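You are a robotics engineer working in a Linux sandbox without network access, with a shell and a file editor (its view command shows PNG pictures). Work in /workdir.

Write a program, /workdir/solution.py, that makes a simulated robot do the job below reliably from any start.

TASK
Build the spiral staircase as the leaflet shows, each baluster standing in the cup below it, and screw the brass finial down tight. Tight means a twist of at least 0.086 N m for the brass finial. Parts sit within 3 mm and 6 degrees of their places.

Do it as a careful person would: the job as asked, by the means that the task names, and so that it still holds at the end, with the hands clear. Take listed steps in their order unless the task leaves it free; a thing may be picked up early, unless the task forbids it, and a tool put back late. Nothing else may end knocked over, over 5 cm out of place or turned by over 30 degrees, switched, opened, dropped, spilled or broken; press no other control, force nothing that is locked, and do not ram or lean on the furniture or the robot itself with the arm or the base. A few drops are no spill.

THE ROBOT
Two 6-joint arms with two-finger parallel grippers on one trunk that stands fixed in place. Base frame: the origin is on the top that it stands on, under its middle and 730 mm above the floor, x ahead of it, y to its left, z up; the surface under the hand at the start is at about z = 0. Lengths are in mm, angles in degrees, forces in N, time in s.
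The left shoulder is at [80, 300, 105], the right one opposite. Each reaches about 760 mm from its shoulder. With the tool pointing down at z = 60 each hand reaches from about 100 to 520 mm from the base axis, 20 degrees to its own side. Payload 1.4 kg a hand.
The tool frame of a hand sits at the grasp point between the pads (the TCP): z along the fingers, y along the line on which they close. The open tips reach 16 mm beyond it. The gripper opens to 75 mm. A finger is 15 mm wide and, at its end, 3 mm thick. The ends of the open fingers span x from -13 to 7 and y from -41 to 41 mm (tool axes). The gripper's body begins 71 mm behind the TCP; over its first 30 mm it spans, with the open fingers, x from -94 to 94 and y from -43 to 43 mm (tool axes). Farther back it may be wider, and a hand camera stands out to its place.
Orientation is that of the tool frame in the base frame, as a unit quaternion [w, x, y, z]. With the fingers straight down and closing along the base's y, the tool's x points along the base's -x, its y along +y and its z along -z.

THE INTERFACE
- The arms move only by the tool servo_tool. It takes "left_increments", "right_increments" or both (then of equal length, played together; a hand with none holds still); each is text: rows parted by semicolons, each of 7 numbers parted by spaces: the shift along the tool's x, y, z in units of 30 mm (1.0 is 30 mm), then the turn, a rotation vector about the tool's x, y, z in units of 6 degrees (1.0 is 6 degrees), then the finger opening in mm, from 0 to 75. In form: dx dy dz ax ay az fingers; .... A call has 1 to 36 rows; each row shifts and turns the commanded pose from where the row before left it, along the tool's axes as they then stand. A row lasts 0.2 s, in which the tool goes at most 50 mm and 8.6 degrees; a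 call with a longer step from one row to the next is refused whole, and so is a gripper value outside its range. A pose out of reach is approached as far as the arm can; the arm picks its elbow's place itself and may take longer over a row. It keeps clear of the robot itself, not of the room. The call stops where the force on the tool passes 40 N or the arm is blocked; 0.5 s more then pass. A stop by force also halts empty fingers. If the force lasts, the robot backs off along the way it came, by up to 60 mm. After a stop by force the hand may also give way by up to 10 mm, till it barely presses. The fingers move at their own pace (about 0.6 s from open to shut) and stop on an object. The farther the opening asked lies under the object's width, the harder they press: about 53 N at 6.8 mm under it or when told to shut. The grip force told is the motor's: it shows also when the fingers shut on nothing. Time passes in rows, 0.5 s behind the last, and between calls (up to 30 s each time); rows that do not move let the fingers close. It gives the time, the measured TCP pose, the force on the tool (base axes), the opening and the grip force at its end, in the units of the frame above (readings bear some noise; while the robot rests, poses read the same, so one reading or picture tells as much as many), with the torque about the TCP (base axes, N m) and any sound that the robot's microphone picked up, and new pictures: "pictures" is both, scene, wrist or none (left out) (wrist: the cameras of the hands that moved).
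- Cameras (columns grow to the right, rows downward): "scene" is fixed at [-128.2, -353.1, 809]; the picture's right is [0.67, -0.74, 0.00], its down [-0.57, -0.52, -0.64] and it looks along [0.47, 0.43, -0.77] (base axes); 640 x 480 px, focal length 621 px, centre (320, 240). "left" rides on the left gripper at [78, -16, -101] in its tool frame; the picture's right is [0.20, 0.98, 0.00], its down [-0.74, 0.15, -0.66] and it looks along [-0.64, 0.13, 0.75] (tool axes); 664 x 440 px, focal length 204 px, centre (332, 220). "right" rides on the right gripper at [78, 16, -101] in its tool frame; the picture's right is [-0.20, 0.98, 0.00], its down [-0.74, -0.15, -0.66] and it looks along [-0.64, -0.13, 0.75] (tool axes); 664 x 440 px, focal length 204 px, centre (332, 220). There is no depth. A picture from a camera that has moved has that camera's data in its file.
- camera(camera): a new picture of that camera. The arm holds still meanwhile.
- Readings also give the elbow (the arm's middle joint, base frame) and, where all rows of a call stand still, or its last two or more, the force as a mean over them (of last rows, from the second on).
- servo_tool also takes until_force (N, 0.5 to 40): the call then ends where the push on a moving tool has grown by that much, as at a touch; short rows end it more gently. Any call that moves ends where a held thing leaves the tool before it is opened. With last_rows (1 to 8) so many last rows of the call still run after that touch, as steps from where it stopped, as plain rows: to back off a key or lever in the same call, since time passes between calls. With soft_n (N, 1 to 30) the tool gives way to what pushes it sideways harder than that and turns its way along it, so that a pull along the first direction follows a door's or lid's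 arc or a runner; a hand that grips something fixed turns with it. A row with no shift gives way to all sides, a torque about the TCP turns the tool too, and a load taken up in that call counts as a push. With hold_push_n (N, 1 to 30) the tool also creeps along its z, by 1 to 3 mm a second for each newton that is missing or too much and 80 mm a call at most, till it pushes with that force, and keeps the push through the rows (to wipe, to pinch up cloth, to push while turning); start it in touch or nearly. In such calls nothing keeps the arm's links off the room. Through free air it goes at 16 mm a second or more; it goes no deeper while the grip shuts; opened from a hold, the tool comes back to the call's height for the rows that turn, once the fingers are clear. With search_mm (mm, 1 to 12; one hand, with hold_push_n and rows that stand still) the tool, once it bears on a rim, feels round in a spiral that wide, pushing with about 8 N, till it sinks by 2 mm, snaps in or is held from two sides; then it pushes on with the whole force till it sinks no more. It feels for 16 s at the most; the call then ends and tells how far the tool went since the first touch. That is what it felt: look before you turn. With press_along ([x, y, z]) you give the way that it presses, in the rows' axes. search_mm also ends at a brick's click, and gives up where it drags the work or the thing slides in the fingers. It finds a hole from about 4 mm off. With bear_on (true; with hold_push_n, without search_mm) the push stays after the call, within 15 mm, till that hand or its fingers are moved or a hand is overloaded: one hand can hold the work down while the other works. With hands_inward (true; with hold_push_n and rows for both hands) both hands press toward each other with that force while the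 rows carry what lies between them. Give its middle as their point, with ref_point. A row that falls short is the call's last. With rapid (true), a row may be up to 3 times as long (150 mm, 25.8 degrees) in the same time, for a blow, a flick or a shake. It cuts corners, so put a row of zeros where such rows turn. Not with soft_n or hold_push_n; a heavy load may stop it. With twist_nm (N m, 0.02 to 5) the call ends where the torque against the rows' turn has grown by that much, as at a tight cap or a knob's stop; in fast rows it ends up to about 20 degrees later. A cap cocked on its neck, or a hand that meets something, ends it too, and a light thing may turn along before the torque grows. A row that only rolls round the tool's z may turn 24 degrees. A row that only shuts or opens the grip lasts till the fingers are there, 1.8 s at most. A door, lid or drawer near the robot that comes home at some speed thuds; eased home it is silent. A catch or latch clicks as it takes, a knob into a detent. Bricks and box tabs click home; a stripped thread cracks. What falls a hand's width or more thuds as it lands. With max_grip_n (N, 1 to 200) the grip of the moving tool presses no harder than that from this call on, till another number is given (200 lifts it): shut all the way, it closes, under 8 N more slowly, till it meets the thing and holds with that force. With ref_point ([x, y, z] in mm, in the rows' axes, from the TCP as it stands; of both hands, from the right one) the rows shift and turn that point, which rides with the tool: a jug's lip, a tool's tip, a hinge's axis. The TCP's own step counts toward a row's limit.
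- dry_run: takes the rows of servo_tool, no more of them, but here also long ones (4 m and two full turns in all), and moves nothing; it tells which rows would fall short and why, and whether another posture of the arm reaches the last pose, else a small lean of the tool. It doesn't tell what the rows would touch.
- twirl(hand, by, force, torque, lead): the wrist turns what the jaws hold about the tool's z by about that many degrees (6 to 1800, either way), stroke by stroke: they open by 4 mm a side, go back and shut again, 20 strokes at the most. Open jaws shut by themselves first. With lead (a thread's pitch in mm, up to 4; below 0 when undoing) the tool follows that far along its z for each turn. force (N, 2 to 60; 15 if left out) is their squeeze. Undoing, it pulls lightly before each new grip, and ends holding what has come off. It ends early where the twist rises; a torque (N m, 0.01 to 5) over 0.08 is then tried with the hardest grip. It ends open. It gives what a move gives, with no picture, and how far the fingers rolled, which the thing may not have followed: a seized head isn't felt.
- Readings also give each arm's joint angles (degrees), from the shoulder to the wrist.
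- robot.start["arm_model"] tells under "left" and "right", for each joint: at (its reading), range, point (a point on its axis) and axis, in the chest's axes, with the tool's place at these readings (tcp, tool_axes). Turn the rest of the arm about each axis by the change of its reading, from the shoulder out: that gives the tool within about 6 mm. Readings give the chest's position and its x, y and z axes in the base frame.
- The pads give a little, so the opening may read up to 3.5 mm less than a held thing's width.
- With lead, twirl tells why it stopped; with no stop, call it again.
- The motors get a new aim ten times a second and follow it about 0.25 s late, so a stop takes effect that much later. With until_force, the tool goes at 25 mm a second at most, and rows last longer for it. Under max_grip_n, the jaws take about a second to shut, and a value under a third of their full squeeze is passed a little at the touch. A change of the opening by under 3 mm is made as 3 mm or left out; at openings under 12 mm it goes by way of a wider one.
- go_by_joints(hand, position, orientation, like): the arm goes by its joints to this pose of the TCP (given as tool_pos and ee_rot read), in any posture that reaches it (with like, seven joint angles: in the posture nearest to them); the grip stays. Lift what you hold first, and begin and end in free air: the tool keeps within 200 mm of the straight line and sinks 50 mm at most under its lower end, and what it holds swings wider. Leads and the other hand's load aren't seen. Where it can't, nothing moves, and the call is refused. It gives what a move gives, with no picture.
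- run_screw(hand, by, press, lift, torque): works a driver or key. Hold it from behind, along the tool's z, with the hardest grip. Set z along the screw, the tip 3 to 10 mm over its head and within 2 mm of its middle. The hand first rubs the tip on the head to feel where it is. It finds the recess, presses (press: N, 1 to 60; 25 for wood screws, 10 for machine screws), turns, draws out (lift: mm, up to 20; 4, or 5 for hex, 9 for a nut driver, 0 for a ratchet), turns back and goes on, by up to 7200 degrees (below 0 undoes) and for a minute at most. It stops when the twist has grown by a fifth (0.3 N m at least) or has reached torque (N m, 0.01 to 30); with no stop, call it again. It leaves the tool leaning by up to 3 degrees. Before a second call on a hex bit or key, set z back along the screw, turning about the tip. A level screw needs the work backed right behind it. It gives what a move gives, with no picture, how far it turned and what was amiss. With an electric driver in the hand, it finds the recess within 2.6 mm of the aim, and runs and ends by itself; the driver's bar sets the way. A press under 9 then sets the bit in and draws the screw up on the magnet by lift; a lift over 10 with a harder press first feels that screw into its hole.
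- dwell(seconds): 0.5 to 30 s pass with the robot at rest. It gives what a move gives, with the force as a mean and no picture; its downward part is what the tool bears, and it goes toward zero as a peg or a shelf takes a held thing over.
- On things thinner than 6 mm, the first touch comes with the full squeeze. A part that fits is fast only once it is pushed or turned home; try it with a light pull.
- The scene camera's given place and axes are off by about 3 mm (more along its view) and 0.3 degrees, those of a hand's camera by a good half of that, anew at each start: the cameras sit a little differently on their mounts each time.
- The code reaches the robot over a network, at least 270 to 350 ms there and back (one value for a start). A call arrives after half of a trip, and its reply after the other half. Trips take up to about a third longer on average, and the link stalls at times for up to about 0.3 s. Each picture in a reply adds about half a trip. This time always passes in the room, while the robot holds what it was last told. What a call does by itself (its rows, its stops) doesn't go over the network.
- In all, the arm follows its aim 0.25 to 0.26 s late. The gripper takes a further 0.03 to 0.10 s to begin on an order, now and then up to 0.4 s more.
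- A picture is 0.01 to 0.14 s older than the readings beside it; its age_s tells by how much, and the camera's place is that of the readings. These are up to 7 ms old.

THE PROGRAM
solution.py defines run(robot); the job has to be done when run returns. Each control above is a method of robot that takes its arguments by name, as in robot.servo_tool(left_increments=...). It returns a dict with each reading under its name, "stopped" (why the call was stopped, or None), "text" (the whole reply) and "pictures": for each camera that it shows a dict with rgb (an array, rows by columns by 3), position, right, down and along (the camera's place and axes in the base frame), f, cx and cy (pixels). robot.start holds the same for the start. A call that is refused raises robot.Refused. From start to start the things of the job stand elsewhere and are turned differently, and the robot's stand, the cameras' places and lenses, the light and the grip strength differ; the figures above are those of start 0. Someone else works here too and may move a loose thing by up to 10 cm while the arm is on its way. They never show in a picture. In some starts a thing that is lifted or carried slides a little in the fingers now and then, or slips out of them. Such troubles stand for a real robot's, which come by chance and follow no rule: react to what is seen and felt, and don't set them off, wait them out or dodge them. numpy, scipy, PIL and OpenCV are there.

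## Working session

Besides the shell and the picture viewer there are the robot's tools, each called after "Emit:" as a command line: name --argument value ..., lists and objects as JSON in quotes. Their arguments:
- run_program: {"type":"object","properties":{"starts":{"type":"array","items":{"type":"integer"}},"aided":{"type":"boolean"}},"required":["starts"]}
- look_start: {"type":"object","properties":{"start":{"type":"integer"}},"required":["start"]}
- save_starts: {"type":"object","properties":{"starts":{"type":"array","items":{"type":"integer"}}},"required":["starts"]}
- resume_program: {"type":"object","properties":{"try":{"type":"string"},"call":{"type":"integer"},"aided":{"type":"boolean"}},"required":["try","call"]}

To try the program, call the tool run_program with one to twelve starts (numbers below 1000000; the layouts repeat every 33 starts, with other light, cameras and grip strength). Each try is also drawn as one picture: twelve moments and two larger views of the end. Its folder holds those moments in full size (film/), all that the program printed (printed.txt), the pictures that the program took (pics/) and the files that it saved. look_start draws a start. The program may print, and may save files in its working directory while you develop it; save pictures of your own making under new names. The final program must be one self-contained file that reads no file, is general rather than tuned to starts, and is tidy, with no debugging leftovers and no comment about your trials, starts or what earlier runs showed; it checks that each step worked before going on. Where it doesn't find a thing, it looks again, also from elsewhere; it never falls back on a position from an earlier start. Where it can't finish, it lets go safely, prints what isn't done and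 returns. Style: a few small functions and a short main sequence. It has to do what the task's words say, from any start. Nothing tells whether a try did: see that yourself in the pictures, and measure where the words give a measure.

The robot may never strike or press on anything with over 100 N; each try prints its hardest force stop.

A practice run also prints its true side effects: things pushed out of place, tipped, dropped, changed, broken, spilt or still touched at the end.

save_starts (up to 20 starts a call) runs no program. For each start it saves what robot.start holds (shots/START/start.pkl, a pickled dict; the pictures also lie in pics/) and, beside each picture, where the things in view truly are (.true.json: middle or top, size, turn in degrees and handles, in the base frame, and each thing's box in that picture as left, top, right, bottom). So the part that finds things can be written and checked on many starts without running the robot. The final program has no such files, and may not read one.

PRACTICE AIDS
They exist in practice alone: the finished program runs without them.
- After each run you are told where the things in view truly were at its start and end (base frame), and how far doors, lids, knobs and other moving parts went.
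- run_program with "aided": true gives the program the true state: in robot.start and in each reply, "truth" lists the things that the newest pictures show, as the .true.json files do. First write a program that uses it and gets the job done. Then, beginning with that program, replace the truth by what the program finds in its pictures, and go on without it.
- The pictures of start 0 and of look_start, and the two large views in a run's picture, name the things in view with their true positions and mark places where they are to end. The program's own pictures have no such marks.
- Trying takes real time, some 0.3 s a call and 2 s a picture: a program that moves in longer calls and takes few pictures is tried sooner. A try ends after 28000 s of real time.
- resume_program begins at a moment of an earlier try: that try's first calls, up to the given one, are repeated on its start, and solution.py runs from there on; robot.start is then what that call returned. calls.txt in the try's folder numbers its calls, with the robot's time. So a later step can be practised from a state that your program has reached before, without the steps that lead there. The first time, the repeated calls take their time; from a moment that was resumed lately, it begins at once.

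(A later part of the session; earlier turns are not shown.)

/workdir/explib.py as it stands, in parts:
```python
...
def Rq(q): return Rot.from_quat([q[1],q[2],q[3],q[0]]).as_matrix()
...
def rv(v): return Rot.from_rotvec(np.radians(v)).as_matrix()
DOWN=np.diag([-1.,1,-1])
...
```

View /workdir/runs/004_start7/film.png

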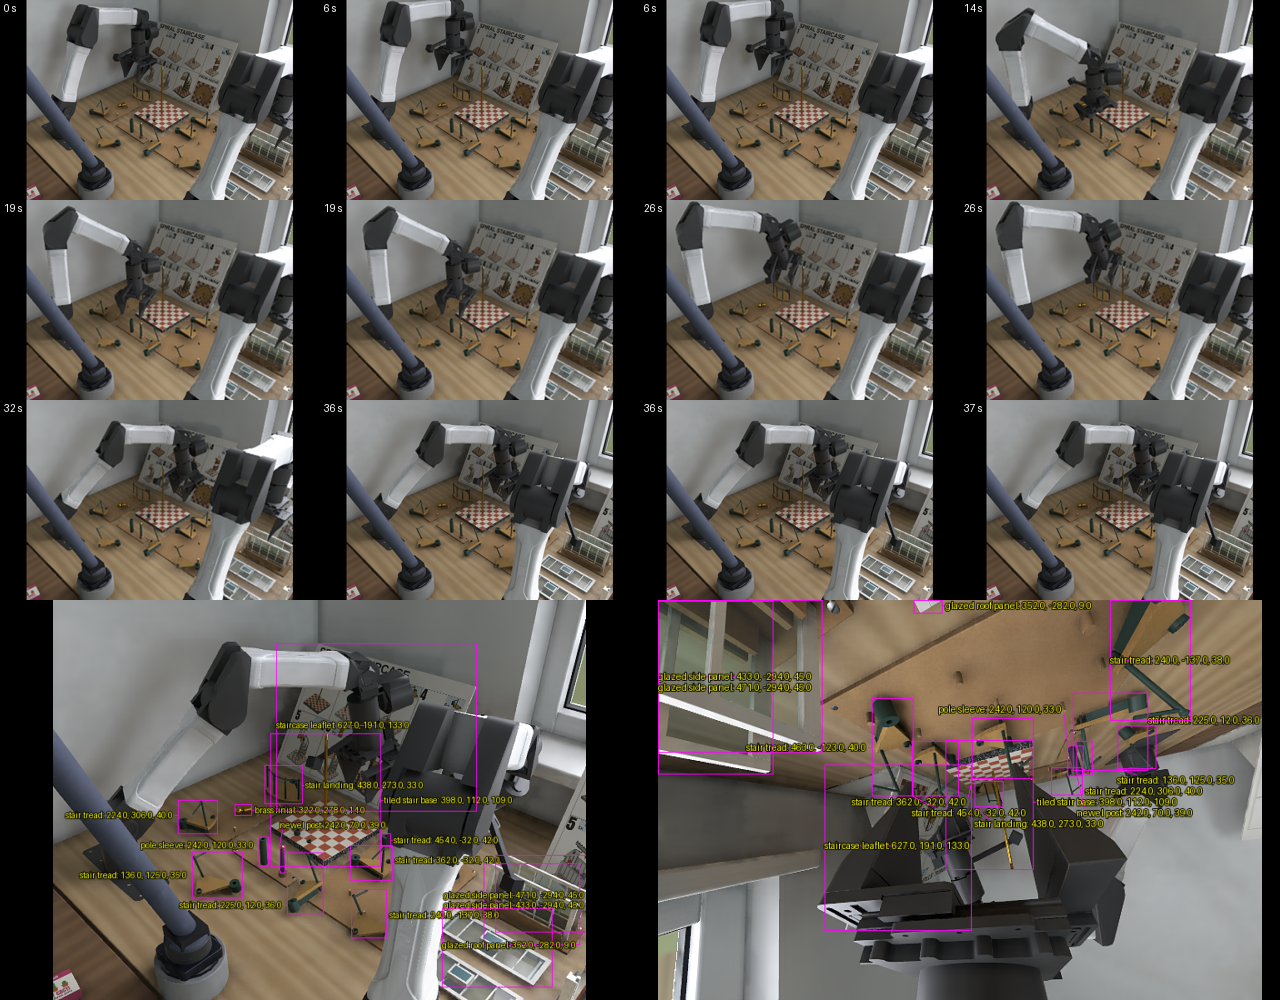

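```bash
cd /workdir; cat > tmp/fk1.py <<'EOF'
import pickle,numpy as np,sys
sys.path.insert(0,'.')
from explib import *
np.set_printoptions(precision=2,suppress=True,linewidth=150)
log=pickle.load(open('runs/004_start7/log.pkl','rb'))
def poe(m,q):
    T=np.eye(4)
    for a,p,ax,qq in zip(m['at'],m['point'],m['axis'],q):
        ax=np.array(ax)
        if np.linalg.norm(ax)<.5: continue
        R=rv(ax/np.linalg.norm(ax)*(qq-a)); M=np.eye(4); M[:3,:3]=R; M[:3,3]=p-R@p; T=T@M
    return T[:3,:3]@m['tcp']+T[:3,3]+[0,0,105], T[:3,:3]@np.array(m['tool_axes']).T, T
st=pickle.load(open('shots/7/start.pkl','rb'))
for tag,n,p,R,r in log:
    pp,RR,_=poe(st['arm_model'][n],r[n+'_joint angles'])
    print(tag,n,pp-r[n+'_tool_pos'],np.degrees(Rot.from_matrix(RR@Rq(r[n+'_ee_rot']).T).as_rotvec()))
for s in [0,1,2,7,26,32]:
  st=pickle.load(open(f'shots/{s}/start.pkl','rb'))
  for n in ['left','right']:
    m=st['arm_model'][n]
    q0=[0,0,0,90,90,90,0]
    T=np.eye(4); out=[]
    for a,p,ax,qq in zip(m['at'],m['point'],m['axis'],q0):
        ax=np.array(ax)
        if np.linalg.norm(ax)<.5: continue
        out.append((T[:3,:3]@p+T[:3,3]))
        R=rv(ax/np.linalg.norm(ax)*(qq-a)); M=np.eye(4); M[:3,:3]=R; M[:3,3]=p-R@p; T=T@M
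    print(s,n,*out,poe(m,q0)[0],np.degrees(Rot.from_matrix(poe(m,q0)[1]@DOWN.T).as_rotvec()))
for tag,n,p,R,r in log:
    for c,P in r['pictures'].items():
        if c=='scene': continue
        Rm=Rq(r[c+'_ee_rot']); print(c,Rm.T@(P['position']-r[c+'_tool_pos']),Rm.T@P['right'],Rm.T@P['down'],Rm.T@P['along'])
EOF
python3 tmp/fk1.py; python3 -c "
import pickle
for s in range(33):
    d=pickle.load(open(f'/workdir/shots/{s}/start.pkl','rb'))
    print(s,[(c,p['f'],p['rgb'].shape[:2]) for c,p in d['pictures'].items()])
" | head -12
```

```text
zero left [ 0.03 -0.42 -0.43] [-0.13  0.03 -0.01]
zero left [ 0.03 -0.42 -0.43] [-0.13  0.03 -0.01]
zero left [ 0.03 -0.42 -0.43] [-0.13  0.03 -0.01]
up left [-0.26  0.04  0.08] [-0.03  0.    0.01]
a left [-0.03  0.13  0.29] [-0.03 -0.01 -0.02]
b left [-0.25  0.17 -0.59] [ 0.09  0.1  -0.01]
c left [-0.26 -0.37 -0.07] [-0.06  0.02  0.05]
d left [ 0.02  0.32 -0.18] [ 0.07 -0.04  0.05]
e left [ 0.03 -0.13 -0.05] [-0.02 -0.03  0.  ]
f left [-0.09  0.25 -0.31] [-0.02  0.01 -0.01]
g left [0.37 0.04 0.17] [ 0.06 -0.12 -0.09]
h left [ 0.45 -0.1  -0.07] [-0.03 -0.01  0.02]
i left [ 0.15 -0.24 -0.16] [-0.09 -0.02 -0.02]
j left [0.09 0.24 0.11] [ 0.03  0.03 -0.03]
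r0 right [ 0.43 -0.06  0.29] [-0.05 -0.11 -0.06]
r1 right [0.2  0.2  0.19] [ 0.06 -0.01  0.03]
0 left [ 60.  300.  -40.9] [ 80.   299.98  -0.  ] [ 79.97 300.   264.06] [324.96 299.98 323.99] [364.45 300.03 250.01] [325.03 299.99 214.69] [281.04 300.03 188.69] [-0. -0.  0.]
0 right [  60.  -300.   -40.9] [  80.   -299.96   -0.  ] [  79.93 -300.01  264.01] [ 325.01 -299.98  324.02] [ 364.46 -299.99  250.02] [ 324.99 -299.99  214.79] [ 281.01 -300.01  188.73] [-0. -0.  0.]
1 left [ 60.  300.  -40.9] [ 79.99 299.96  -0.  ] [ 80.01 299.94 264.07] [324.99 299.93 324.08] [364.42 300.   250.04] [324.99 299.96 214.75] [280.95 300.   188.74] [-0.01  0.   -0.01]
1 right [  60.  -300.   -40.9] [  80.   -299.99    0.  ] [  80.01 -299.94  264.02] [ 324.98 -299.96  324.02] [ 364.49 -300.02  250.05] [ 324.96 -299.99  214.7 ] [ 280.99 -300.02  188.76] [-0.    0.01 -0.01]
2 left [ 60.  300.  -40.9] [ 79.99 299.92  -0.  ] [ 80.05 299.95 264.01] [324.97 299.99 324.03] [364.48 299.99 250.02] [324.98 300.01 214.73] [280.93 300.07 188.75] [ 0.    0.01 -0.  ]
2 right [  60.  -300.   -40.9] [  80.   -299.97    0.  ] [  79.97 -299.98  264.07] [ 324.97 -299.98  324.06] [ 364.51 -300.01  250.06] [ 324.95 -300.02  214.75] [ 280.97 -299.96  188.74] [0. 0. 0.]
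7 left [ 60.  300.  -40.9] [ 80.   299.99   0.  ] [ 79.95 300.02 264.03] [325.02 299.95 323.97] [364.49 300.01 249.97] [325.05 299.97 214.76] [281.01 299.99 188.69] [0. 0. 0.]
7 right [  60.  -300.   -40.9] [  80.   -299.96   -0.  ] [  80.03 -300.01  264.01] [ 324.98 -299.97  324.04] [ 364.51 -299.98  250.04] [ 325.03 -299.99  214.71] [ 281.03 -300.04  188.76] [ 0.    0.   -0.01]
26 left [ 60.  300.  -40.9] [ 80.   299.97   0.  ] [ 79.98 299.93 263.97] [325.01 299.98 324.05] [364.5  300.01 250.01] [325.01 300.   214.74] [280.98 300.   188.69] [ 0. -0.  0.]
26 right [  60.  -300.   -40.9] [  80.   -299.99    0.  ] [  80.   -299.98  264.02] [ 325.02 -299.95  324.08] [ 364.47 -300.01  250.08] [ 325.   -299.99  214.76] [ 280.99 -299.95  188.73] [ 0. -0. -0.]
32 left [ 60.  300.  -40.9] [ 80.04 299.94   0.  ] [ 79.99 300.02 263.98] [325.05 300.   323.99] [364.48 300.05 250.07] [325.05 300.05 214.68] [280.98 300.   188.71] [-0. -0.  0.]
32 right [  60.  -300.   -40.9] [  80.   -299.97   -0.  ] [  80.01 -299.93  264.05] [ 324.98 -299.94  324.01] [ 364.51 -299.96  249.99] [ 324.95 -300.    214.7 ] [ 280.94 -299.95  188.75] [0.   0.01 0.01]
left [  77.18  -14.98 -100.86] [0.2  0.98 0.  ] [-0.74  0.15 -0.66] [-0.64  0.13  0.76]
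left [  77.54  -15.42 -100.75] [0.2  0.98 0.  ] [-0.74  0.15 -0.66] [-0.64  0.13  0.76]
left [  77.56  -15.62 -100.7 ] [0.2  0.98 0.  ] [-0.74  0.15 -0.66] [-0.64  0.13  0.76]
left [  78.54  -15.88 -100.73] [0.2  0.98 0.  ] [-0.74  0.15 -0.66] [-0.64  0.13  0.75]
left [  77.01  -15.72 -100.72] [ 0.2   0.98 -0.  ] [-0.74  0.15 -0.66] [-0.64  0.13  0.76]
left [  77.06  -15.42 -100.68] [0.2  0.98 0.  ] [-0.74  0.15 -0.65] [-0.64  0.13  0.76]
left [  77.33  -15.48 -100.45] [0.2  0.98 0.  ] [-0.74  0.15 -0.66] [-0.64  0.13  0.75]
left [  76.74  -15.58 -100.36] [ 0.2   0.98 -0.  ] [-0.74  0.15 -0.66] [-0.64  0.13  0.75]
left [  77.59  -15.11 -100.69] [0.2  0.98 0.  ] [-0.74  0.15 -0.66] [-0.64  0.13  0.75]
left [  77.58  -15.28 -100.98] [ 0.2   0.98 -0.  ] [-0.74  0.15 -0.66] [-0.64  0.13  0.76]
right [  77.15   16.61 -101.01] [-0.2   0.98 -0.  ] [-0.74 -0.15 -0.66] [-0.64 -0.13  0.75]
0 [('scene', 621.2, (480, 640)), ('right', 204.1, (440, 664)), ('left', 204.1, (440, 664))]
1 [('scene', 538.2, (480, 640)), ('right', 204.1, (440, 664)), ('left', 204.1, (440, 664))]
2 [('scene', 659.4, (480, 640)), ('right', 204.1, (440, 664)), ('left', 204.1, (440, 664))]
3 [('scene', 659.4, (480, 640)), ('right', 204.1, (440, 664)), ('left', 204.1, (440, 664))]
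4 [('scene', 659.4, (480, 640)), ('right', 204.1, (440, 664)), ('left', 204.1, (440, 664))]
5 [('scene', 659.4, (480, 640)), ('right', 204.1, (440, 664)), ('left', 204.1, (440, 664))]
6 [('scene', 659.4, (480, 640)), ('right', 204.1, (440, 664)), ('left', 204.1, (440, 664))]
7 [('scene', 659.4, (480, 640)), ('right', 204.1, (440, 664)), ('left', 204.1, (440, 664))]
8 [('scene', 659.4, (480, 640)), ('right', 204.1, (440, 664)), ('left', 204.1, (440, 664))]
9 [('scene', 659.4, (480, 640)), ('right', 204.1, (440, 664)), ('left', 204.1, (440, 664))]
10 [('scene', 628.0, (480, 640)), ('right', 204.1, (440, 664)), ('left', 204.1, (440, 664))]
11 [('scene', 636.9, (480, 640)), ('right', 204.1, (440, 664)), ('left', 204.1, (440, 664))]
```

```bash
cd /workdir
cat > explib.py <<'EOF'
import numpy as np, pickle, time
from scipy.spatial.transform import Rotation as Rot
from PIL import Image
np.set_printoptions(precision=2,suppress=True,linewidth=170)
def Rq(q): return Rot.from_quat([q[1],q[2],q[3],q[0]]).as_matrix()
def qR(R):
    q=Rot.from_matrix(R).as_quat(); return [float(q[3]),float(q[0]),float(q[1]),float(q[2])]
def rv(v): return Rot.from_rotvec(np.radians(v)).as_matrix()
def vr(R): return np.degrees(Rot.from_matrix(R).as_rotvec())
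DOWN=np.diag([-1.,1,-1])
SIDE={'left':1,'right':-1}
LO=np.array([-148,-88,2,-88,2,-118.]); HI=np.array([173,118,175,88,178,118.])
def fk(n,q):
    s=SIDE[n]
    R=rv([0,0,-s*q[0]]); p=np.array([60,300*s,105.])+R@[20,0,0]
    R=R@rv([0,q[1],0]); p=p+R@[0,0,264]
    R=R@rv([0,q[2]-90,0]); p=p+R@[245,0,60]
    R=R@rv([0,q[3]-90,0]); p=p+R@[0,0,-74]
    R=R@rv([s*(q[4]-90),0,0])@rv([0,0,s*q[5]])@DOWN
    return p+R@[44,0,166.3],R
def ik(n,p,R):
    s=SIDE[n]; w=np.array(p)-R@[44,0,166.3]-[60,300*s,105.]
    az=np.arctan2(w[1],w[0]); M=rv([0,0,-np.degrees(az)])@R@DOWN
    pitch=np.arctan2(M[0,2],M[2,2]); side=np.arcsin(-M[1,2]); roll=np.arctan2(M[1,0],M[1,1])
    x=np.hypot(w[0],w[1])-20+74*np.sin(pitch); z=w[2]+74*np.cos(pitch)
    l=np.hypot(245,60); c=(x*x+z*z-264**2-l*l)/(2*264*l)
    if abs(c)>1: return np.full(6,999.)
    e=np.arccos(c); q2=np.arctan2(x,z)-np.arctan2(l*np.sin(e),264+l*c)
    q3=np.degrees(e+np.arctan2(60,245)); q2=np.degrees(q2)
    return np.array([-s*np.degrees(az),q2,q3,np.degrees(pitch)+180-q2-q3,90+s*np.degrees(side),s*np.degrees(roll)])
def ok(q,m=0): return bool(np.all(q>=LO+m) and np.all(q<=HI-m))
LOG=[]
class H:
    def __init__(s,robot,name):
        s.r=robot; s.n=name; s.last=robot.start; s.p,s.R=s.meas(); s.g=75
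    def meas(s): return np.array(s.last[s.n+'_tool_pos']),Rq(s.last[s.n+'_ee_rot'])
    def q(s): return np.delete(s.last[s.n+'_joint angles'],2)
    def anchor(s,p,R):
        q=qR(R); s.last=s.r.go_by_joints(hand=s.n,position=[float(x) for x in p],orientation=q); s.p=np.array(p,float); s.R=R; s.show('anchor')
    def row(s,p,R):
        r=[*(s.R.T@(p-s.p)/30),*(vr(s.R.T@R)/6),s.g]; s.p=np.array(p,float); s.R=R; return r
    def rows(s,p,R,step=30,ang=6):
        w=vr(s.R.T@R); d=np.array(p)-s.p; p0,R0=s.p,s.R
        n=int(max(1,np.ceil(np.linalg.norm(d)/step),np.ceil(np.linalg.norm(w)/ang)))
        out=[]
        for i in range(1,n+1):
            pp,RR=p0+d*i/n,R0@rv(w*i/n)
            assert ok(ik(s.n,pp,RR)),(pp,ik(s.n,pp,RR))
            out.append(s.row(pp,RR))
        return out
    def jrows(s,q,step=30,ang=6):
        q0=ik(s.n,s.p,s.R); assert ok(q),q
        n=1
        while True:
            P=[fk(s.n,q0+(q-q0)*i/n) for i in range(n+1)]
            if all(np.linalg.norm(a[0]-b[0])<=step and np.linalg.norm(vr(a[1].T@b[1]))<=ang for a,b in zip(P,P[1:])): break
            n+=1
        return [s.row(*a) for a in P[1:]]
    def send(s,rows,tag='',**k):
        for i in range(0,len(rows),36):
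            kk=dict(k)
            if i+36<len(rows): kk.pop('pictures',None)
            s.last=s.r.servo_tool(**{s.n+'_increments':';'.join(' '.join('%.6f'%x for x in r) for r in rows[i:i+36])},**kk)
        s.show(tag)
    def show(s,tag):
        p,R=s.meas()
        print(tag,s.n[0],'t',s.last['time_s'],'cmd',s.p.round(1),'err',(p-s.p).round(1),'dq',(s.q()-ik(s.n,s.p,s.R)).round(1),'F',s.last[s.n+'_contact_force'],'o',s.last[s.n+'_opening'],s.last['stopped'] or '',[k for k in s.last if 'reach' in k] or '')
        LOG.append((tag,s.n,s.p.copy(),s.R.copy(),s.last))
    def go(s,p,R,tag='',step=30,ang=6,**k):
        s.send(s.rows(p,R,step,ang)+[[0]*6+[s.g]],tag,**k)
    def goj(s,q,tag='',step=30,ang=6,**k):
        s.send(s.jrows(np.array(q,float),step,ang)+[[0]*6+[s.g]],tag,**k)
def dump(): pickle.dump(LOG,open('log.pkl','wb'))
def tool(yaw,pitch=0,roll=0):
    "yaw: heading of fingers' lean; pitch>0 leans the fingers away from the camera side (outward)"
    return rv([0,0,yaw])@rv([0,-pitch,0])@DOWN@rv([0,0,roll])
EOF
cat > tmp/t.py <<'EOF'
import sys; sys.path.insert(0,'.')
from explib import *
log=pickle.load(open('runs/004_start7/log.pkl','rb'))
for tag,n,p,R,r in log[4:]:
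    q=np.delete(r[n+'_joint angles'],2); pp,RR=fk(n,q)
    print(pp-r[n+'_tool_pos'],vr(RR@Rq(r[n+'_ee_rot']).T),ik(n,pp,RR)-q)
# reach map: pitch outward vs r,z
for pitch in [-30,-15,0,10,15,20,30,45,60,75,90]:
    out=[]
    for z in [10,60,120,180,230,280]:
        rs=[r for r in range(30,800,5) if ok(ik('left',[60+r,300,z],tool(0,pitch)),2)]
        out.append((z,rs[0],rs[-1]) if rs else (z,))
    print(pitch,out)
EOF
python3 tmp/t.py
```

```text
[-0.05  0.13  0.29] [-0.03 -0.01 -0.02] [0. 0. 0. 0. 0. 0.]
[-0.22  0.16 -0.56] [ 0.09  0.1  -0.01] [ 0.  0. -0.  0.  0.  0.]
[-0.23 -0.39 -0.03] [-0.06  0.02  0.05] [ 0.  0. -0.  0.  0. -0.]
[ 0.01  0.31 -0.14] [ 0.07 -0.04  0.05] [-0.  0.  0.  0.  0. -0.]
[ 0.08 -0.11 -0.01] [-0.02 -0.03  0.  ] [ 0.  0. -0.  0.  0. -0.]
[-0.06  0.27 -0.28] [-0.02  0.01 -0.01] [ 0. -0.  0. -0.  0.  0.]
[0.41 0.06 0.22] [ 0.06 -0.12 -0.09] [ 0.  0.  0. -0.  0.  0.]
[ 0.47 -0.08 -0.03] [-0.03 -0.01  0.01] [-0. -0.  0.  0.  0. -0.]
[ 0.14 -0.23 -0.15] [-0.09 -0.02 -0.02] [-0.  0. -0.  0.  0. -0.]
[0.07 0.25 0.11] [ 0.03  0.03 -0.03] [ 0.  0. -0.  0.  0. -0.]
[ 0.39 -0.02  0.24] [-0.05 -0.11 -0.05] [-0. -0.  0. -0.  0. -0.]
[0.11 0.2  0.11] [ 0.05 -0.01  0.03] [ 0. -0.  0.  0. -0.  0.]
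-30 [(10, 30, 290), (60, 30, 230), (120,), (180,), (230,), (280,)]
-15 [(10, 30, 380), (60, 30, 340), (120, 115, 215), (180,), (230,), (280,)]
0 [(10, 30, 465), (60, 30, 440), (120, 70, 380), (180,), (230,), (280,)]
10 [(10, 30, 510), (60, 30, 490), (120, 60, 450), (180, 135, 375), (230,), (280,)]
15 [(10, 30, 530), (60, 30, 515), (120, 55, 480), (180, 115, 420), (230, 245, 290), (280,)]
20 [(10, 30, 555), (60, 30, 535), (120, 55, 505), (180, 100, 460), (230, 175, 385), (280,)]
30 [(10, 65, 600), (60, 50, 580), (120, 50, 555), (180, 75, 515), (230, 120, 475), (280, 195, 395)]
45 [(10, 135, 660), (60, 110, 650), (120, 90, 625), (180, 90, 595), (230, 90, 555), (280, 105, 510)]
60 [(10, 280, 715), (60, 180, 705), (120, 145, 690), (180, 125, 665), (230, 125, 635), (280, 125, 600)]
75 [(10, 335, 755), (60, 315, 750), (120, 210, 740), (180, 175, 720), (230, 150, 700), (280, 150, 670)]
90 [(10, 525, 770), (60, 450, 775), (120, 335, 770), (180, 230, 760), (230, 200, 745), (280, 170, 725)]
```

```bash
cd /workdir; python3 -c "
from PIL import Image
W=Image.new('RGB',(1328,880))
for i,n in enumerate(['007_left','008_left','010_left','013_left']): W.paste(Image.open(f'runs/004_start7/pics/{n}.png'),((i%2)*664,(i//2)*440))
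W.save('tmp/a.png')"
```

```text
(no output)
```

View /workdir/tmp/a.png

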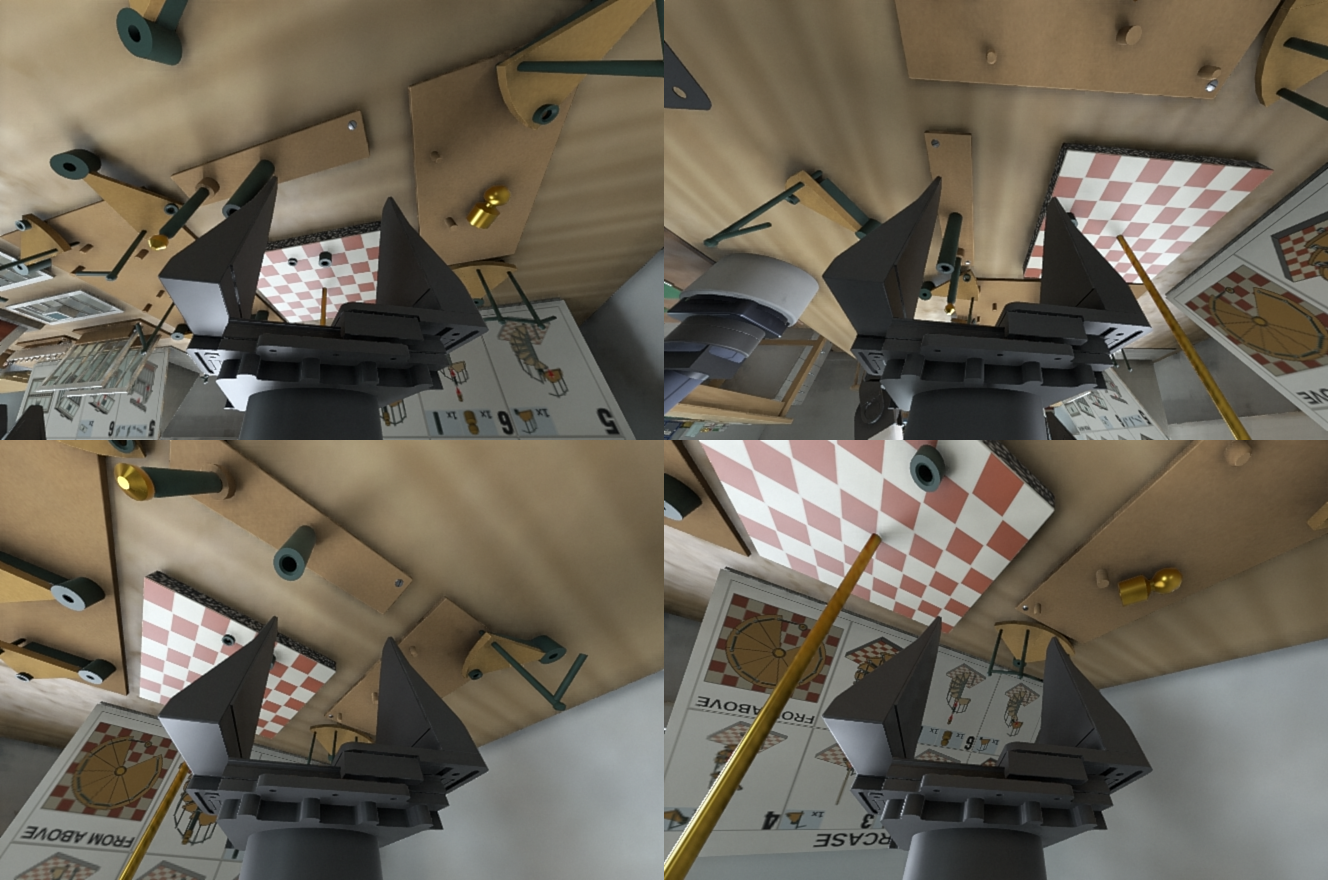

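```bash
cd /workdir; cat > exp2.py <<'EOF'
def run(robot):
    L=H(robot,'left'); Rr=H(robot,'right')
    L.anchor([380,300,140],tool(0,10))
    Rr.anchor([380,-300,140],tool(0,10))
    L.go([300,280,150],tool(0,10),'a',pictures='wrist')
    L.go([240,200,150],tool(-30,10),'a',pictures='wrist')
    # friction probes
    for ax in range(3):
        for d in [2]*5+[-2]*10+[2]*5:
            p=L.p.copy(); p[ax]+=d; L.go(p,L.R,'probe%d'%ax)
    L.go([240,60,150],tool(-50,10),'a',pictures='wrist')
    L.go([330,-10,130],tool(-50,10),'a',pictures='wrist')
    L.go([360,-30,110],tool(-60,15),'a',pictures='wrist')
    L.go([370,-40,110],tool(-20,15),'a',pictures='wrist')
    L.go([370,-40,110],tool(0,35),'a',pictures='wrist')
    L.go([300,-40,130],tool(0,35),'a',pictures='wrist')
    L.go([240,100,200],tool(-30,35),'a',pictures='wrist')
    L.go([280,280,250],tool(0,45),'a',pictures='wrist')
    Rr.go([380,-160,140],tool(30,15),'r',pictures='wrist')
    Rr.go([380,-60,115],tool(60,15),'r',pictures='wrist')
    Rr.go([380,-10,115],tool(90,15),'r',pictures='wrist')
    Rr.go([380,-10,115],tool(90,35),'r',pictures='wrist')
    Rr.go([400,-20,115],tool(120,15),'r',pictures='wrist')
    Rr.go([330,-30,150],tool(60,35),'r',pictures='wrist')
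    Rr.go([280,-50,280],tool(70,50),'r',pictures='wrist')
    L.go([280,200,300],tool(0,45),'a')
    Rr.go([250,20,330],tool(90,50),'r',pictures='both')
    L.g=0
    L.go([280,200,300],tool(0,45),'a',pictures='wrist')
    Rr.go([250,20,330],tool(90,50),'r',pictures='both')
    dump()
EOF
cat > tmp/dry.py <<'EOF'
# offline reach check of an exploration script
import sys,pickle; sys.path.insert(0,'.')
src=open('solution.py').read(); G={}; exec(src,G)
class R:
    start=pickle.load(open('shots/%s/start.pkl'%sys.argv[1],'rb'))
    def __getattr__(s,k): return lambda **kw: s.start
G['H'].show=lambda s,t:None; G['dump']=lambda:None
G['run'](R()); print('ok')
EOF
cat explib.py exp2.py > solution.py; python3 tmp/dry.py 11
```

```text
ok
```

Emit:
run_program --starts '[11]' --aided true

```text
start 11: the program ran to its end; ended at 121 s after 83 calls; force stops 0; side effects: none; picture: runs/005_start11/film.png
truly, at the start (base frame, mm): tiled stair base middle [398.0, 123.0, 109.0], turned -69.0 degrees; stair tread middle [168.0, 41.0, 35.0], turned -21.0 degrees; stair tread middle [270.0, -129.0, 42.0], turned -90.0 degrees; stair tread middle [362.0, -32.0, 42.0], turned -90.0 degrees; stair tread middle [362.0, -129.0, 42.0], turned -90.0 degrees; stair tread middle [614.0, -154.0, 35.0], turned -126.0 degrees; stair tread middle [454.0, -129.0, 42.0], turned -90.0 degrees; stair tread middle [143.0, 173.0, 35.0], turned 131.0 degrees; stair landing middle [437.0, 294.0, 33.0], turned 130.0 degrees; pole sleeve middle [242.0, 120.0, 33.0], turned -90.0 degrees; newel post middle [242.0, 70.0, 39.0], turned -90.0 degrees; brass finial middle [309.0, 257.0, 14.0], turned 95.0 degrees; glazed side panel middle [433.0, -294.0, 45.0], turned -90.0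 degrees; glazed side panel middle [471.0, -294.0, 45.0], turned -90.0 degrees; glazed roof panel middle [352.0, -282.0, 9.0], turned -90.0 degrees; glazed roof panel middle [260.0, -282.0, 9.0], turned -90.0 degrees
truly, at the end (base frame, mm): tiled stair base middle [398.0, 123.0, 109.0], turned -69.0 degrees; stair tread middle [168.0, 41.0, 35.0], turned -21.0 degrees; stair tread middle [362.0, -129.0, 42.0], turned -90.0 degrees; stair tread middle [614.0, -154.0, 35.0], turned -126.0 degrees; stair tread middle [454.0, -129.0, 42.0], turned -90.0 degrees; stair tread middle [143.0, 173.0, 35.0], turned 131.0 degrees; stair landing middle [437.0, 294.0, 33.0], turned 130.0 degrees; brass finial middle [309.0, 257.0, 14.0], turned 95.0 degrees; staircase leaflet middle [630.0, 148.0, 133.0], turned -90.0 degrees
0.9, -2.2] o 75.0  
probe2 l t 77.6 cmd [240. 200. 148.] err [-1.8 -0.9 -6. ] dq [ 0.4  0.6  0.9 -0.5  0.1  0.7] F [-1.0, -0.8, -2.7] o 75.0  
probe2 l t 78.8 cmd [240. 200. 150.] err [-1.6 -0.8 -5.9] dq [ 0.3  0.5  1.  -0.5  0.1  0.7] F [-1.4, -0.4, -4.0] o 75.0  
a l t 80.8 cmd [240.  60. 150.] err [-4.3  2.9 -1.3] dq [ 0.1 -0.8  1.1 -0.  -0.4 -0. ] F [-3.4, 5.1, -3.5] o 75.0  
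a l t 82.8 cmd [330. -10. 130.] err [-1.7 -1.3  0.6] dq [ 0.3 -0.8  1.2 -1.   0.3  0.8] F [-5.1, 5.2, -3.7] o 75.0  
a l t 84.4 cmd [360. -30. 110.] err [-3.3  3.   5.2] dq [ 0.3 -1.1  0.7  0.4  0.9  1.1] F [-4.1, 2.4, -1.8] o 75.0  
a l t 87.0 cmd [370. -40. 110.] err [-2.8 -1.9  5.2] dq [ 0.3 -0.8  0.4 -0.2 -0.6 -1. ] F [-6.3, 7.9, -4.5] o 75.0  
a l t 89.1 cmd [370. -40. 110.] err [-1.2 -0.2 -8.2] dq [-0.2  1.4 -0.8  0.8 -1.  -0.9] F [6.0, -6.1, 1.3] o 75.0  
a l t 90.9 cmd [300. -40. 130.] err [ 1.2 -7.2 -2.5] dq [ 0.1  1.2 -1.1 -0.5 -0.7 -0.7] F [2.5, -5.3, 1.5] o 75.0  
a l t 93.3 cmd [240. 100. 200.] err [ 2.7 -3.6  3. ] dq [ 0.5 -0.  -0.1 -1.1  1.   1. ] F [0.4, -2.1, 2.7] o 75.0  
a l t 95.8 cmd [280. 280. 250.] err [-0.3  0.6 -6. ] dq [ 0.6  0.2  0.9 -0.   1.2  1. ] F [0.7, -2.0, -1.5] o 75.0  
r r t 98.2 cmd [ 380. -160.  140.] err [-6.8 -4.8  1.6] dq [-0.1 -1.   0.8  1.   0.5  0.9] F [-5.4, -2.4, -3.9] o 75.0  
r r t 100.6 cmd [380. -60. 115.] err [-5.7 -5.7  2. ] dq [-0.  -1.3  1.4  0.4  0.6  1.3] F [-6.5, -5.4, -3.2] o 75.0  
r r t 103.0 cmd [380. -10. 115.] err [ 1.6 -4.4  3.2] dq [-0.4 -1.4  1.7 -1.1  0.6  0.9] F [-6.1, -5.6, -3.6] o 75.0  
r r t 105.0 cmd [380. -10. 115.] err [-0.5 -0.8 -7.6] dq [ 0.4  1.6 -1.   1.2  1.2  0.7] F [6.0, 3.9, 2.0] o 75.0  
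r r t 107.3 cmd [400. -20. 115.] err [-0.6 -0.1  3.8] dq [-0.2 -0.9  0.8 -0.7 -0.4  1. ] F [-7.1, -6.2, -4.3] o 75.0  
r r t 110.8 cmd [330. -30. 150.] err [ 0.6 -1.1 -5.1] dq [-0.3  0.9 -0.3  0.6 -0.5 -0.7] F [3.6, 2.7, 1.1] o 75.0  
r r t 113.1 cmd [280. -50. 280.] err [ 1.   0.9 -5. ] dq [ 0.3 -0.2  1.4 -1.3  0.7  1. ] F [-1.5, 0.1, -3.9] o 75.0  
a l t 115.1 cmd [280. 200. 300.] err [ 1.1 -3.  -2.9] dq [ 0.2 -0.2  1.  -1.2 -0.6 -0.9] F [-0.7, 2.9, -4.8] o 75.0  
r r t 116.9 cmd [250.  20. 330.] err [ 2.7 -0.8  0.1] dq [-0.1 -1.   1.5 -1.6  1.1  1.1] F [-2.0, -3.1, -6.8] o 75.0  
a l t 118.8 cmd [280. 200. 300.] err [ 0.8 -1.6 -1.7] dq [-0.  -0.   0.5 -0.6 -0.4 -0.5] F [-1.7, 1.6, -4.0] o 0.0  
r r t 120.2 cmd [250.  20. 330.] err [ 2.  -1.2  1. ] dq [-0.1 -0.7  0.9 -1.1  1.   0.8] F [-2.4, -3.1, -6.3] o 75.0
```

```bash
cd /workdir; head -44 runs/005_start11/printed.txt | cut -c1-125; ls runs/005_start11/pics/*.png | xargs -n1 basename | tr '\n' ' '; cat > tmp/mont.py <<'EOF'
import sys
from PIL import Image
d=sys.argv[1]; ns=sys.argv[2:]
ims=[Image.open(f'{d}/{n}.png') for n in ns]
c=2 if len(ims)<=4 else 3
W=Image.new('RGB',(664*min(c,len(ims)),max(i.size[1] for i in ims)*((len(ims)+c-1)//c)))
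for i,im in enumerate(ims): W.paste(im,((i%c)*664,(i//c)*max(i.size[1] for i in ims)))
W.save('tmp/a.png')
EOF
```

```text
anchor l t 1.1 cmd [380. 300. 140.] err [-2.4 -4.   4.6] dq [ 0.4  0.3 -1.4  1.9 -0.5  0.6] F [2.6, -1.3, 3.0] o 75.0  
anchor r t 2.2 cmd [ 380. -300.  140.] err [-4.   3.8  3.8] dq [ 0.4  0.2 -1.1  2.  -0.4  0.6] F [3.5, -0.3, 3.2] o 75.0  
a l t 3.9 cmd [300. 280. 150.] err [5.  0.9 1.4] dq [-0.5  0.5 -0.7 -0.5 -0.5 -0.7] F [3.1, 0.2, 2.2] o 75.0  
a l t 6.0 cmd [240. 200. 150.] err [ 3.6 -2.8  1.8] dq [-0.   0.4 -0.8 -0.3  0.1  1. ] F [2.8, -0.6, 2.0] o 75.0  
probe0 l t 7.4 cmd [242. 200. 150.] err [ 1.6 -2.4  1.7] dq [ 0.2  0.  -0.4 -0.2  0.1  1. ] F [0.1, 0.0, 0.9] o 75.0  
probe0 l t 8.6 cmd [244. 200. 150.] err [-0.2 -1.7  1.6] dq [ 0.3 -0.2 -0.1 -0.1  0.1  1. ] F [-1.4, 0.5, -0.6] o 75.0  
probe0 l t 9.8 cmd [246. 200. 150.] err [-1.7 -1.3  1.1] dq [ 0.4 -0.5  0.1 -0.   0.2  0.9] F [-1.7, 0.4, -0.9] o 75.0  
probe0 l t 11.0 cmd [248. 200. 150.] err [-2.9 -0.7  0.2] dq [ 0.5 -0.6  0.4  0.   0.2  0.8] F [-2.8, 0.2, -1.6] o 75.0  
probe0 l t 12.2 cmd [250. 200. 150.] err [-3.7  0.7 -0.7] dq [ 0.3 -0.6  0.7  0.1  0.3  0.7] F [-3.7, -1.0, -1.8] o 75.0  
probe0 l t 13.5 cmd [248. 200. 150.] err [-1.8  0.5 -0.7] dq [ 0.2 -0.2  0.4  0.   0.2  0.4] F [-2.4, 0.4, -1.1] o 75.0  
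probe0 l t 14.7 cmd [246. 200. 150.] err [-0.2 -0.1 -0.7] dq [ 0.   0.2  0.1 -0.   0.2  0.2] F [-0.9, 1.0, -0.2] o 75.0  
probe0 l t 15.9 cmd [244. 200. 150.] err [ 1.6 -0.4 -0.6] dq [-0.1  0.5 -0.2 -0.1  0.1  0.1] F [1.3, -0.6, 0.2] o 75.0  
probe0 l t 17.1 cmd [242. 200. 150.] err [ 3.3 -0.5 -0.3] dq [-0.3  0.7 -0.5 -0.2  0.1 -0.2] F [3.9, -0.4, 1.7] o 75.0  
probe0 l t 18.3 cmd [240. 200. 150.] err [ 4.3 -1.1  1.1] dq [-0.1  0.7 -0.7 -0.2  0.1 -0.4] F [3.7, -1.1, 2.4] o 75.0  
probe0 l t 19.5 cmd [238. 200. 150.] err [ 4.5 -1.5  0.8] dq [-0.2  0.7 -0.8 -0.3  0.  -0.5] F [4.2, -1.0, 3.0] o 75.0  
probe0 l t 20.7 cmd [236. 200. 150.] err [ 5.3 -2.3  0.9] dq [-0.   0.9 -0.9 -0.4 -0.  -0.4] F [3.5, -1.3, 1.8] o 75.0  
probe0 l t 21.9 cmd [234. 200. 150.] err [ 5.  -2.5  1.1] dq [-0.1  0.6 -0.7 -0.5 -0.1 -0.5] F [3.6, -0.7, 2.5] o 75.0  
probe0 l t 23.1 cmd [232. 200. 150.] err [ 5.7 -2.1  1.5] dq [-0.3  0.8 -0.9 -0.5 -0.1 -0.6] F [3.5, 0.0, 3.2] o 75.0  
probe0 l t 24.4 cmd [230. 200. 150.] err [ 5.7 -3.4  1.7] dq [-0.   0.9 -1.1 -0.4 -0.2 -0.4] F [3.8, -0.4, 2.4] o 75.0  
probe0 l t 25.6 cmd [232. 200. 150.] err [ 3.5 -3.1  1.3] dq [ 0.1  0.5 -0.7 -0.4 -0.1 -0.2] F [2.7, -0.8, 2.5] o 75.0  
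probe0 l t 26.8 cmd [234. 200. 150.] err [ 1.8 -2.5  1.2] dq [ 0.3  0.2 -0.4 -0.3 -0.1  0.1] F [1.1, -1.3, 1.4] o 75.0  
probe0 l t 28.0 cmd [236. 200. 150.] err [ 0.1 -2.   1.2] dq [ 0.4 -0.1 -0.2 -0.2 -0.   0.4] F [-1.4, -0.3, -0.3] o 75.0  
probe0 l t 29.2 cmd [238. 200. 150.] err [-1.4 -1.2  0.5] dq [ 0.4 -0.3  0.1 -0.1  0.   0.5] F [-1.0, -0.5, -0.1] o 75.0  
probe0 l t 30.4 cmd [240. 200. 150.] err [-2.6 -0.7 -0.4] dq [ 0.4 -0.5  0.4 -0.   0.1  0.8] F [-4.0, -0.4, -2.1] o 75.0  
probe1 l t 31.6 cmd [240. 202. 150.] err [-1.7 -1.  -0.3] dq [ 0.4 -0.3  0.2 -0.1  0.1  0.7] F [-2.3, 0.4, -1.3] o 75.0  
probe1 l t 32.8 cmd [240. 204. 150.] err [-1.  -1.8 -0.3] dq [ 0.5 -0.1  0.1 -0.1  0.2  0.9] F [-0.6, -0.7, -0.5] o 75.0  
probe1 l t 34.0 cmd [240. 206. 150.] err [ 0.  -1.7 -0.3] dq [ 0.5  0.1 -0.1 -0.2  0.3  0.8] F [-1.1, -1.6, 0.3] o 75.0  
probe1 l t 35.2 cmd [240. 208. 150.] err [ 0.8 -2.  -0.3] dq [ 0.4  0.3 -0.2 -0.2  0.4  0.8] F [0.7, -2.4, 0.5] o 75.0  
probe1 l t 36.5 cmd [240. 210. 150.] err [ 1.6 -2.   0. ] dq [ 0.5  0.5 -0.2 -0.3  0.5  0.9] F [-0.3, -2.0, 0.7] o 75.0  
probe1 l t 37.7 cmd [240. 208. 150.] err [ 1.4 -0.4  0. ] dq [ 0.1  0.3 -0.1 -0.2  0.4  0.4] F [0.0, -0.6, 0.8] o 75.0  
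probe1 l t 38.9 cmd [240. 206. 150.] err [ 1.1  0.8 -0.3] dq [-0.1  0.1 -0.1 -0.2  0.3 -0.1] F [-0.2, 0.7, -0.7] o 75.0  
probe1 l t 40.1 cmd [240. 204. 150.] err [-0.1  0.3 -0.2] dq [ 0.1 -0.1  0.1 -0.1  0.2 -0.2] F [0.2, 2.0, -0.1] o 75.0  
probe1 l t 41.3 cmd [240. 202. 150.] err [-0.9  0.8 -0.3] dq [ 0.  -0.3  0.2 -0.1  0.1 -0.3] F [-1.3, 2.3, -1.4] o 75.0  
probe1 l t 42.5 cmd [240. 200. 150.] err [-1.4  1.3 -0.6] dq [-0.  -0.4  0.4 -0.   0.1 -0.3] F [-1.9, 2.0, -1.2] o 75.0  
probe1 l t 43.7 cmd [240. 198. 150.] err [-2.   1.8 -0.7] dq [-0.1 -0.5  0.6  0.  -0.  -0.5] F [-2.2, 2.4, -2.2] o 75.0  
probe1 l t 44.9 cmd [240. 196. 150.] err [-2.6  2.6 -1.2] dq [-0.2 -0.5  0.7  0.1 -0.1 -0.6] F [-1.4, 2.0, -1.5] o 75.0  
probe1 l t 46.1 cmd [240. 194. 150.] err [-3.3  2.7 -2. ] dq [-0.3 -0.4  0.9  0.1 -0.2 -0.6] F [-1.5, 2.2, -2.9] o 75.0  
probe1 l t 47.4 cmd [240. 192. 150.] err [-3.9  3.3 -2.2] dq [-0.3 -0.6  1.   0.2 -0.3 -0.6] F [-1.4, 2.2, -2.4] o 75.0  
probe1 l t 48.6 cmd [240. 190. 150.] err [-3.7  3.3 -2.9] dq [-0.2 -0.4  0.9  0.2 -0.3 -0.6] F [-2.5, 2.9, -2.6] o 75.0  
probe1 l t 49.8 cmd [240. 192. 150.] err [-3.4  1.7 -2.8] dq [-0.  -0.2  0.8  0.2 -0.3 -0.3] F [-2.1, 1.9, -2.2] o 75.0  
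probe1 l t 51.0 cmd [240. 194. 150.] err [-3.3  0.  -2.8] dq [ 0.2  0.1  0.6  0.1 -0.2  0.1] F [-0.1, -0.4, -1.7] o 75.0  
probe1 l t 52.2 cmd [240. 196. 150.] err [-2.5 -0.8 -2.8] dq [ 0.4  0.3  0.4  0.1 -0.1  0.6] F [-0.3, -2.0, -0.5] o 75.0  
probe1 l t 53.4 cmd [240. 198. 150.] err [-1.7 -1.2 -2.4] dq [ 0.4  0.5  0.3  0.  -0.   0.7] F [-0.2, -1.1, -1.5] o 75.0  
probe1 l t 54.6 cmd [240. 200. 150.] err [-1.  -1.7 -2.4] dq [ 0.4  0.7  0.1 -0.   0.1  0.8] F [0.4, -1.2, -0.6] o 75.0  
000_left.png 000_right.png 000_scene.png 003_left.png 004_left.png 078_left.png 079_left.png 081_left.png 082_left.png 083_left.png 085_left.png 086_left.png 087_left.png 089_right.png 090_right.png 091_right.png 093_right.png 094_right.png 095_right.png 097_right.png 099_right.png 099_scene.png 100_left.png 101_right.png 101_scene.png 
```

```bash
cd /workdir; python3 tmp/mont.py runs/005_start11/pics 079_left 081_left 082_left 083_left 090_right 091_right 093_right 094_right 095_right; python3 - <<'EOF'
from PIL import Image
W=Image.new('RGB',(1328,920))
W.paste(Image.open('/workdir/runs/005_start11/pics/101_right.png').rotate(180),(0,0))
W.paste(Image.open('/workdir/runs/005_start11/pics/100_left.png').rotate(180),(664,0))
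W.paste(Image.open('/workdir/runs/005_start11/pics/101_scene.png'),(0,440))
W.paste(Image.open('/workdir/runs/005_start11/pics/097_right.png').rotate(180),(664,440))
W.save('/workdir/tmp/b.png')
EOF
```

```text
(no output)
```

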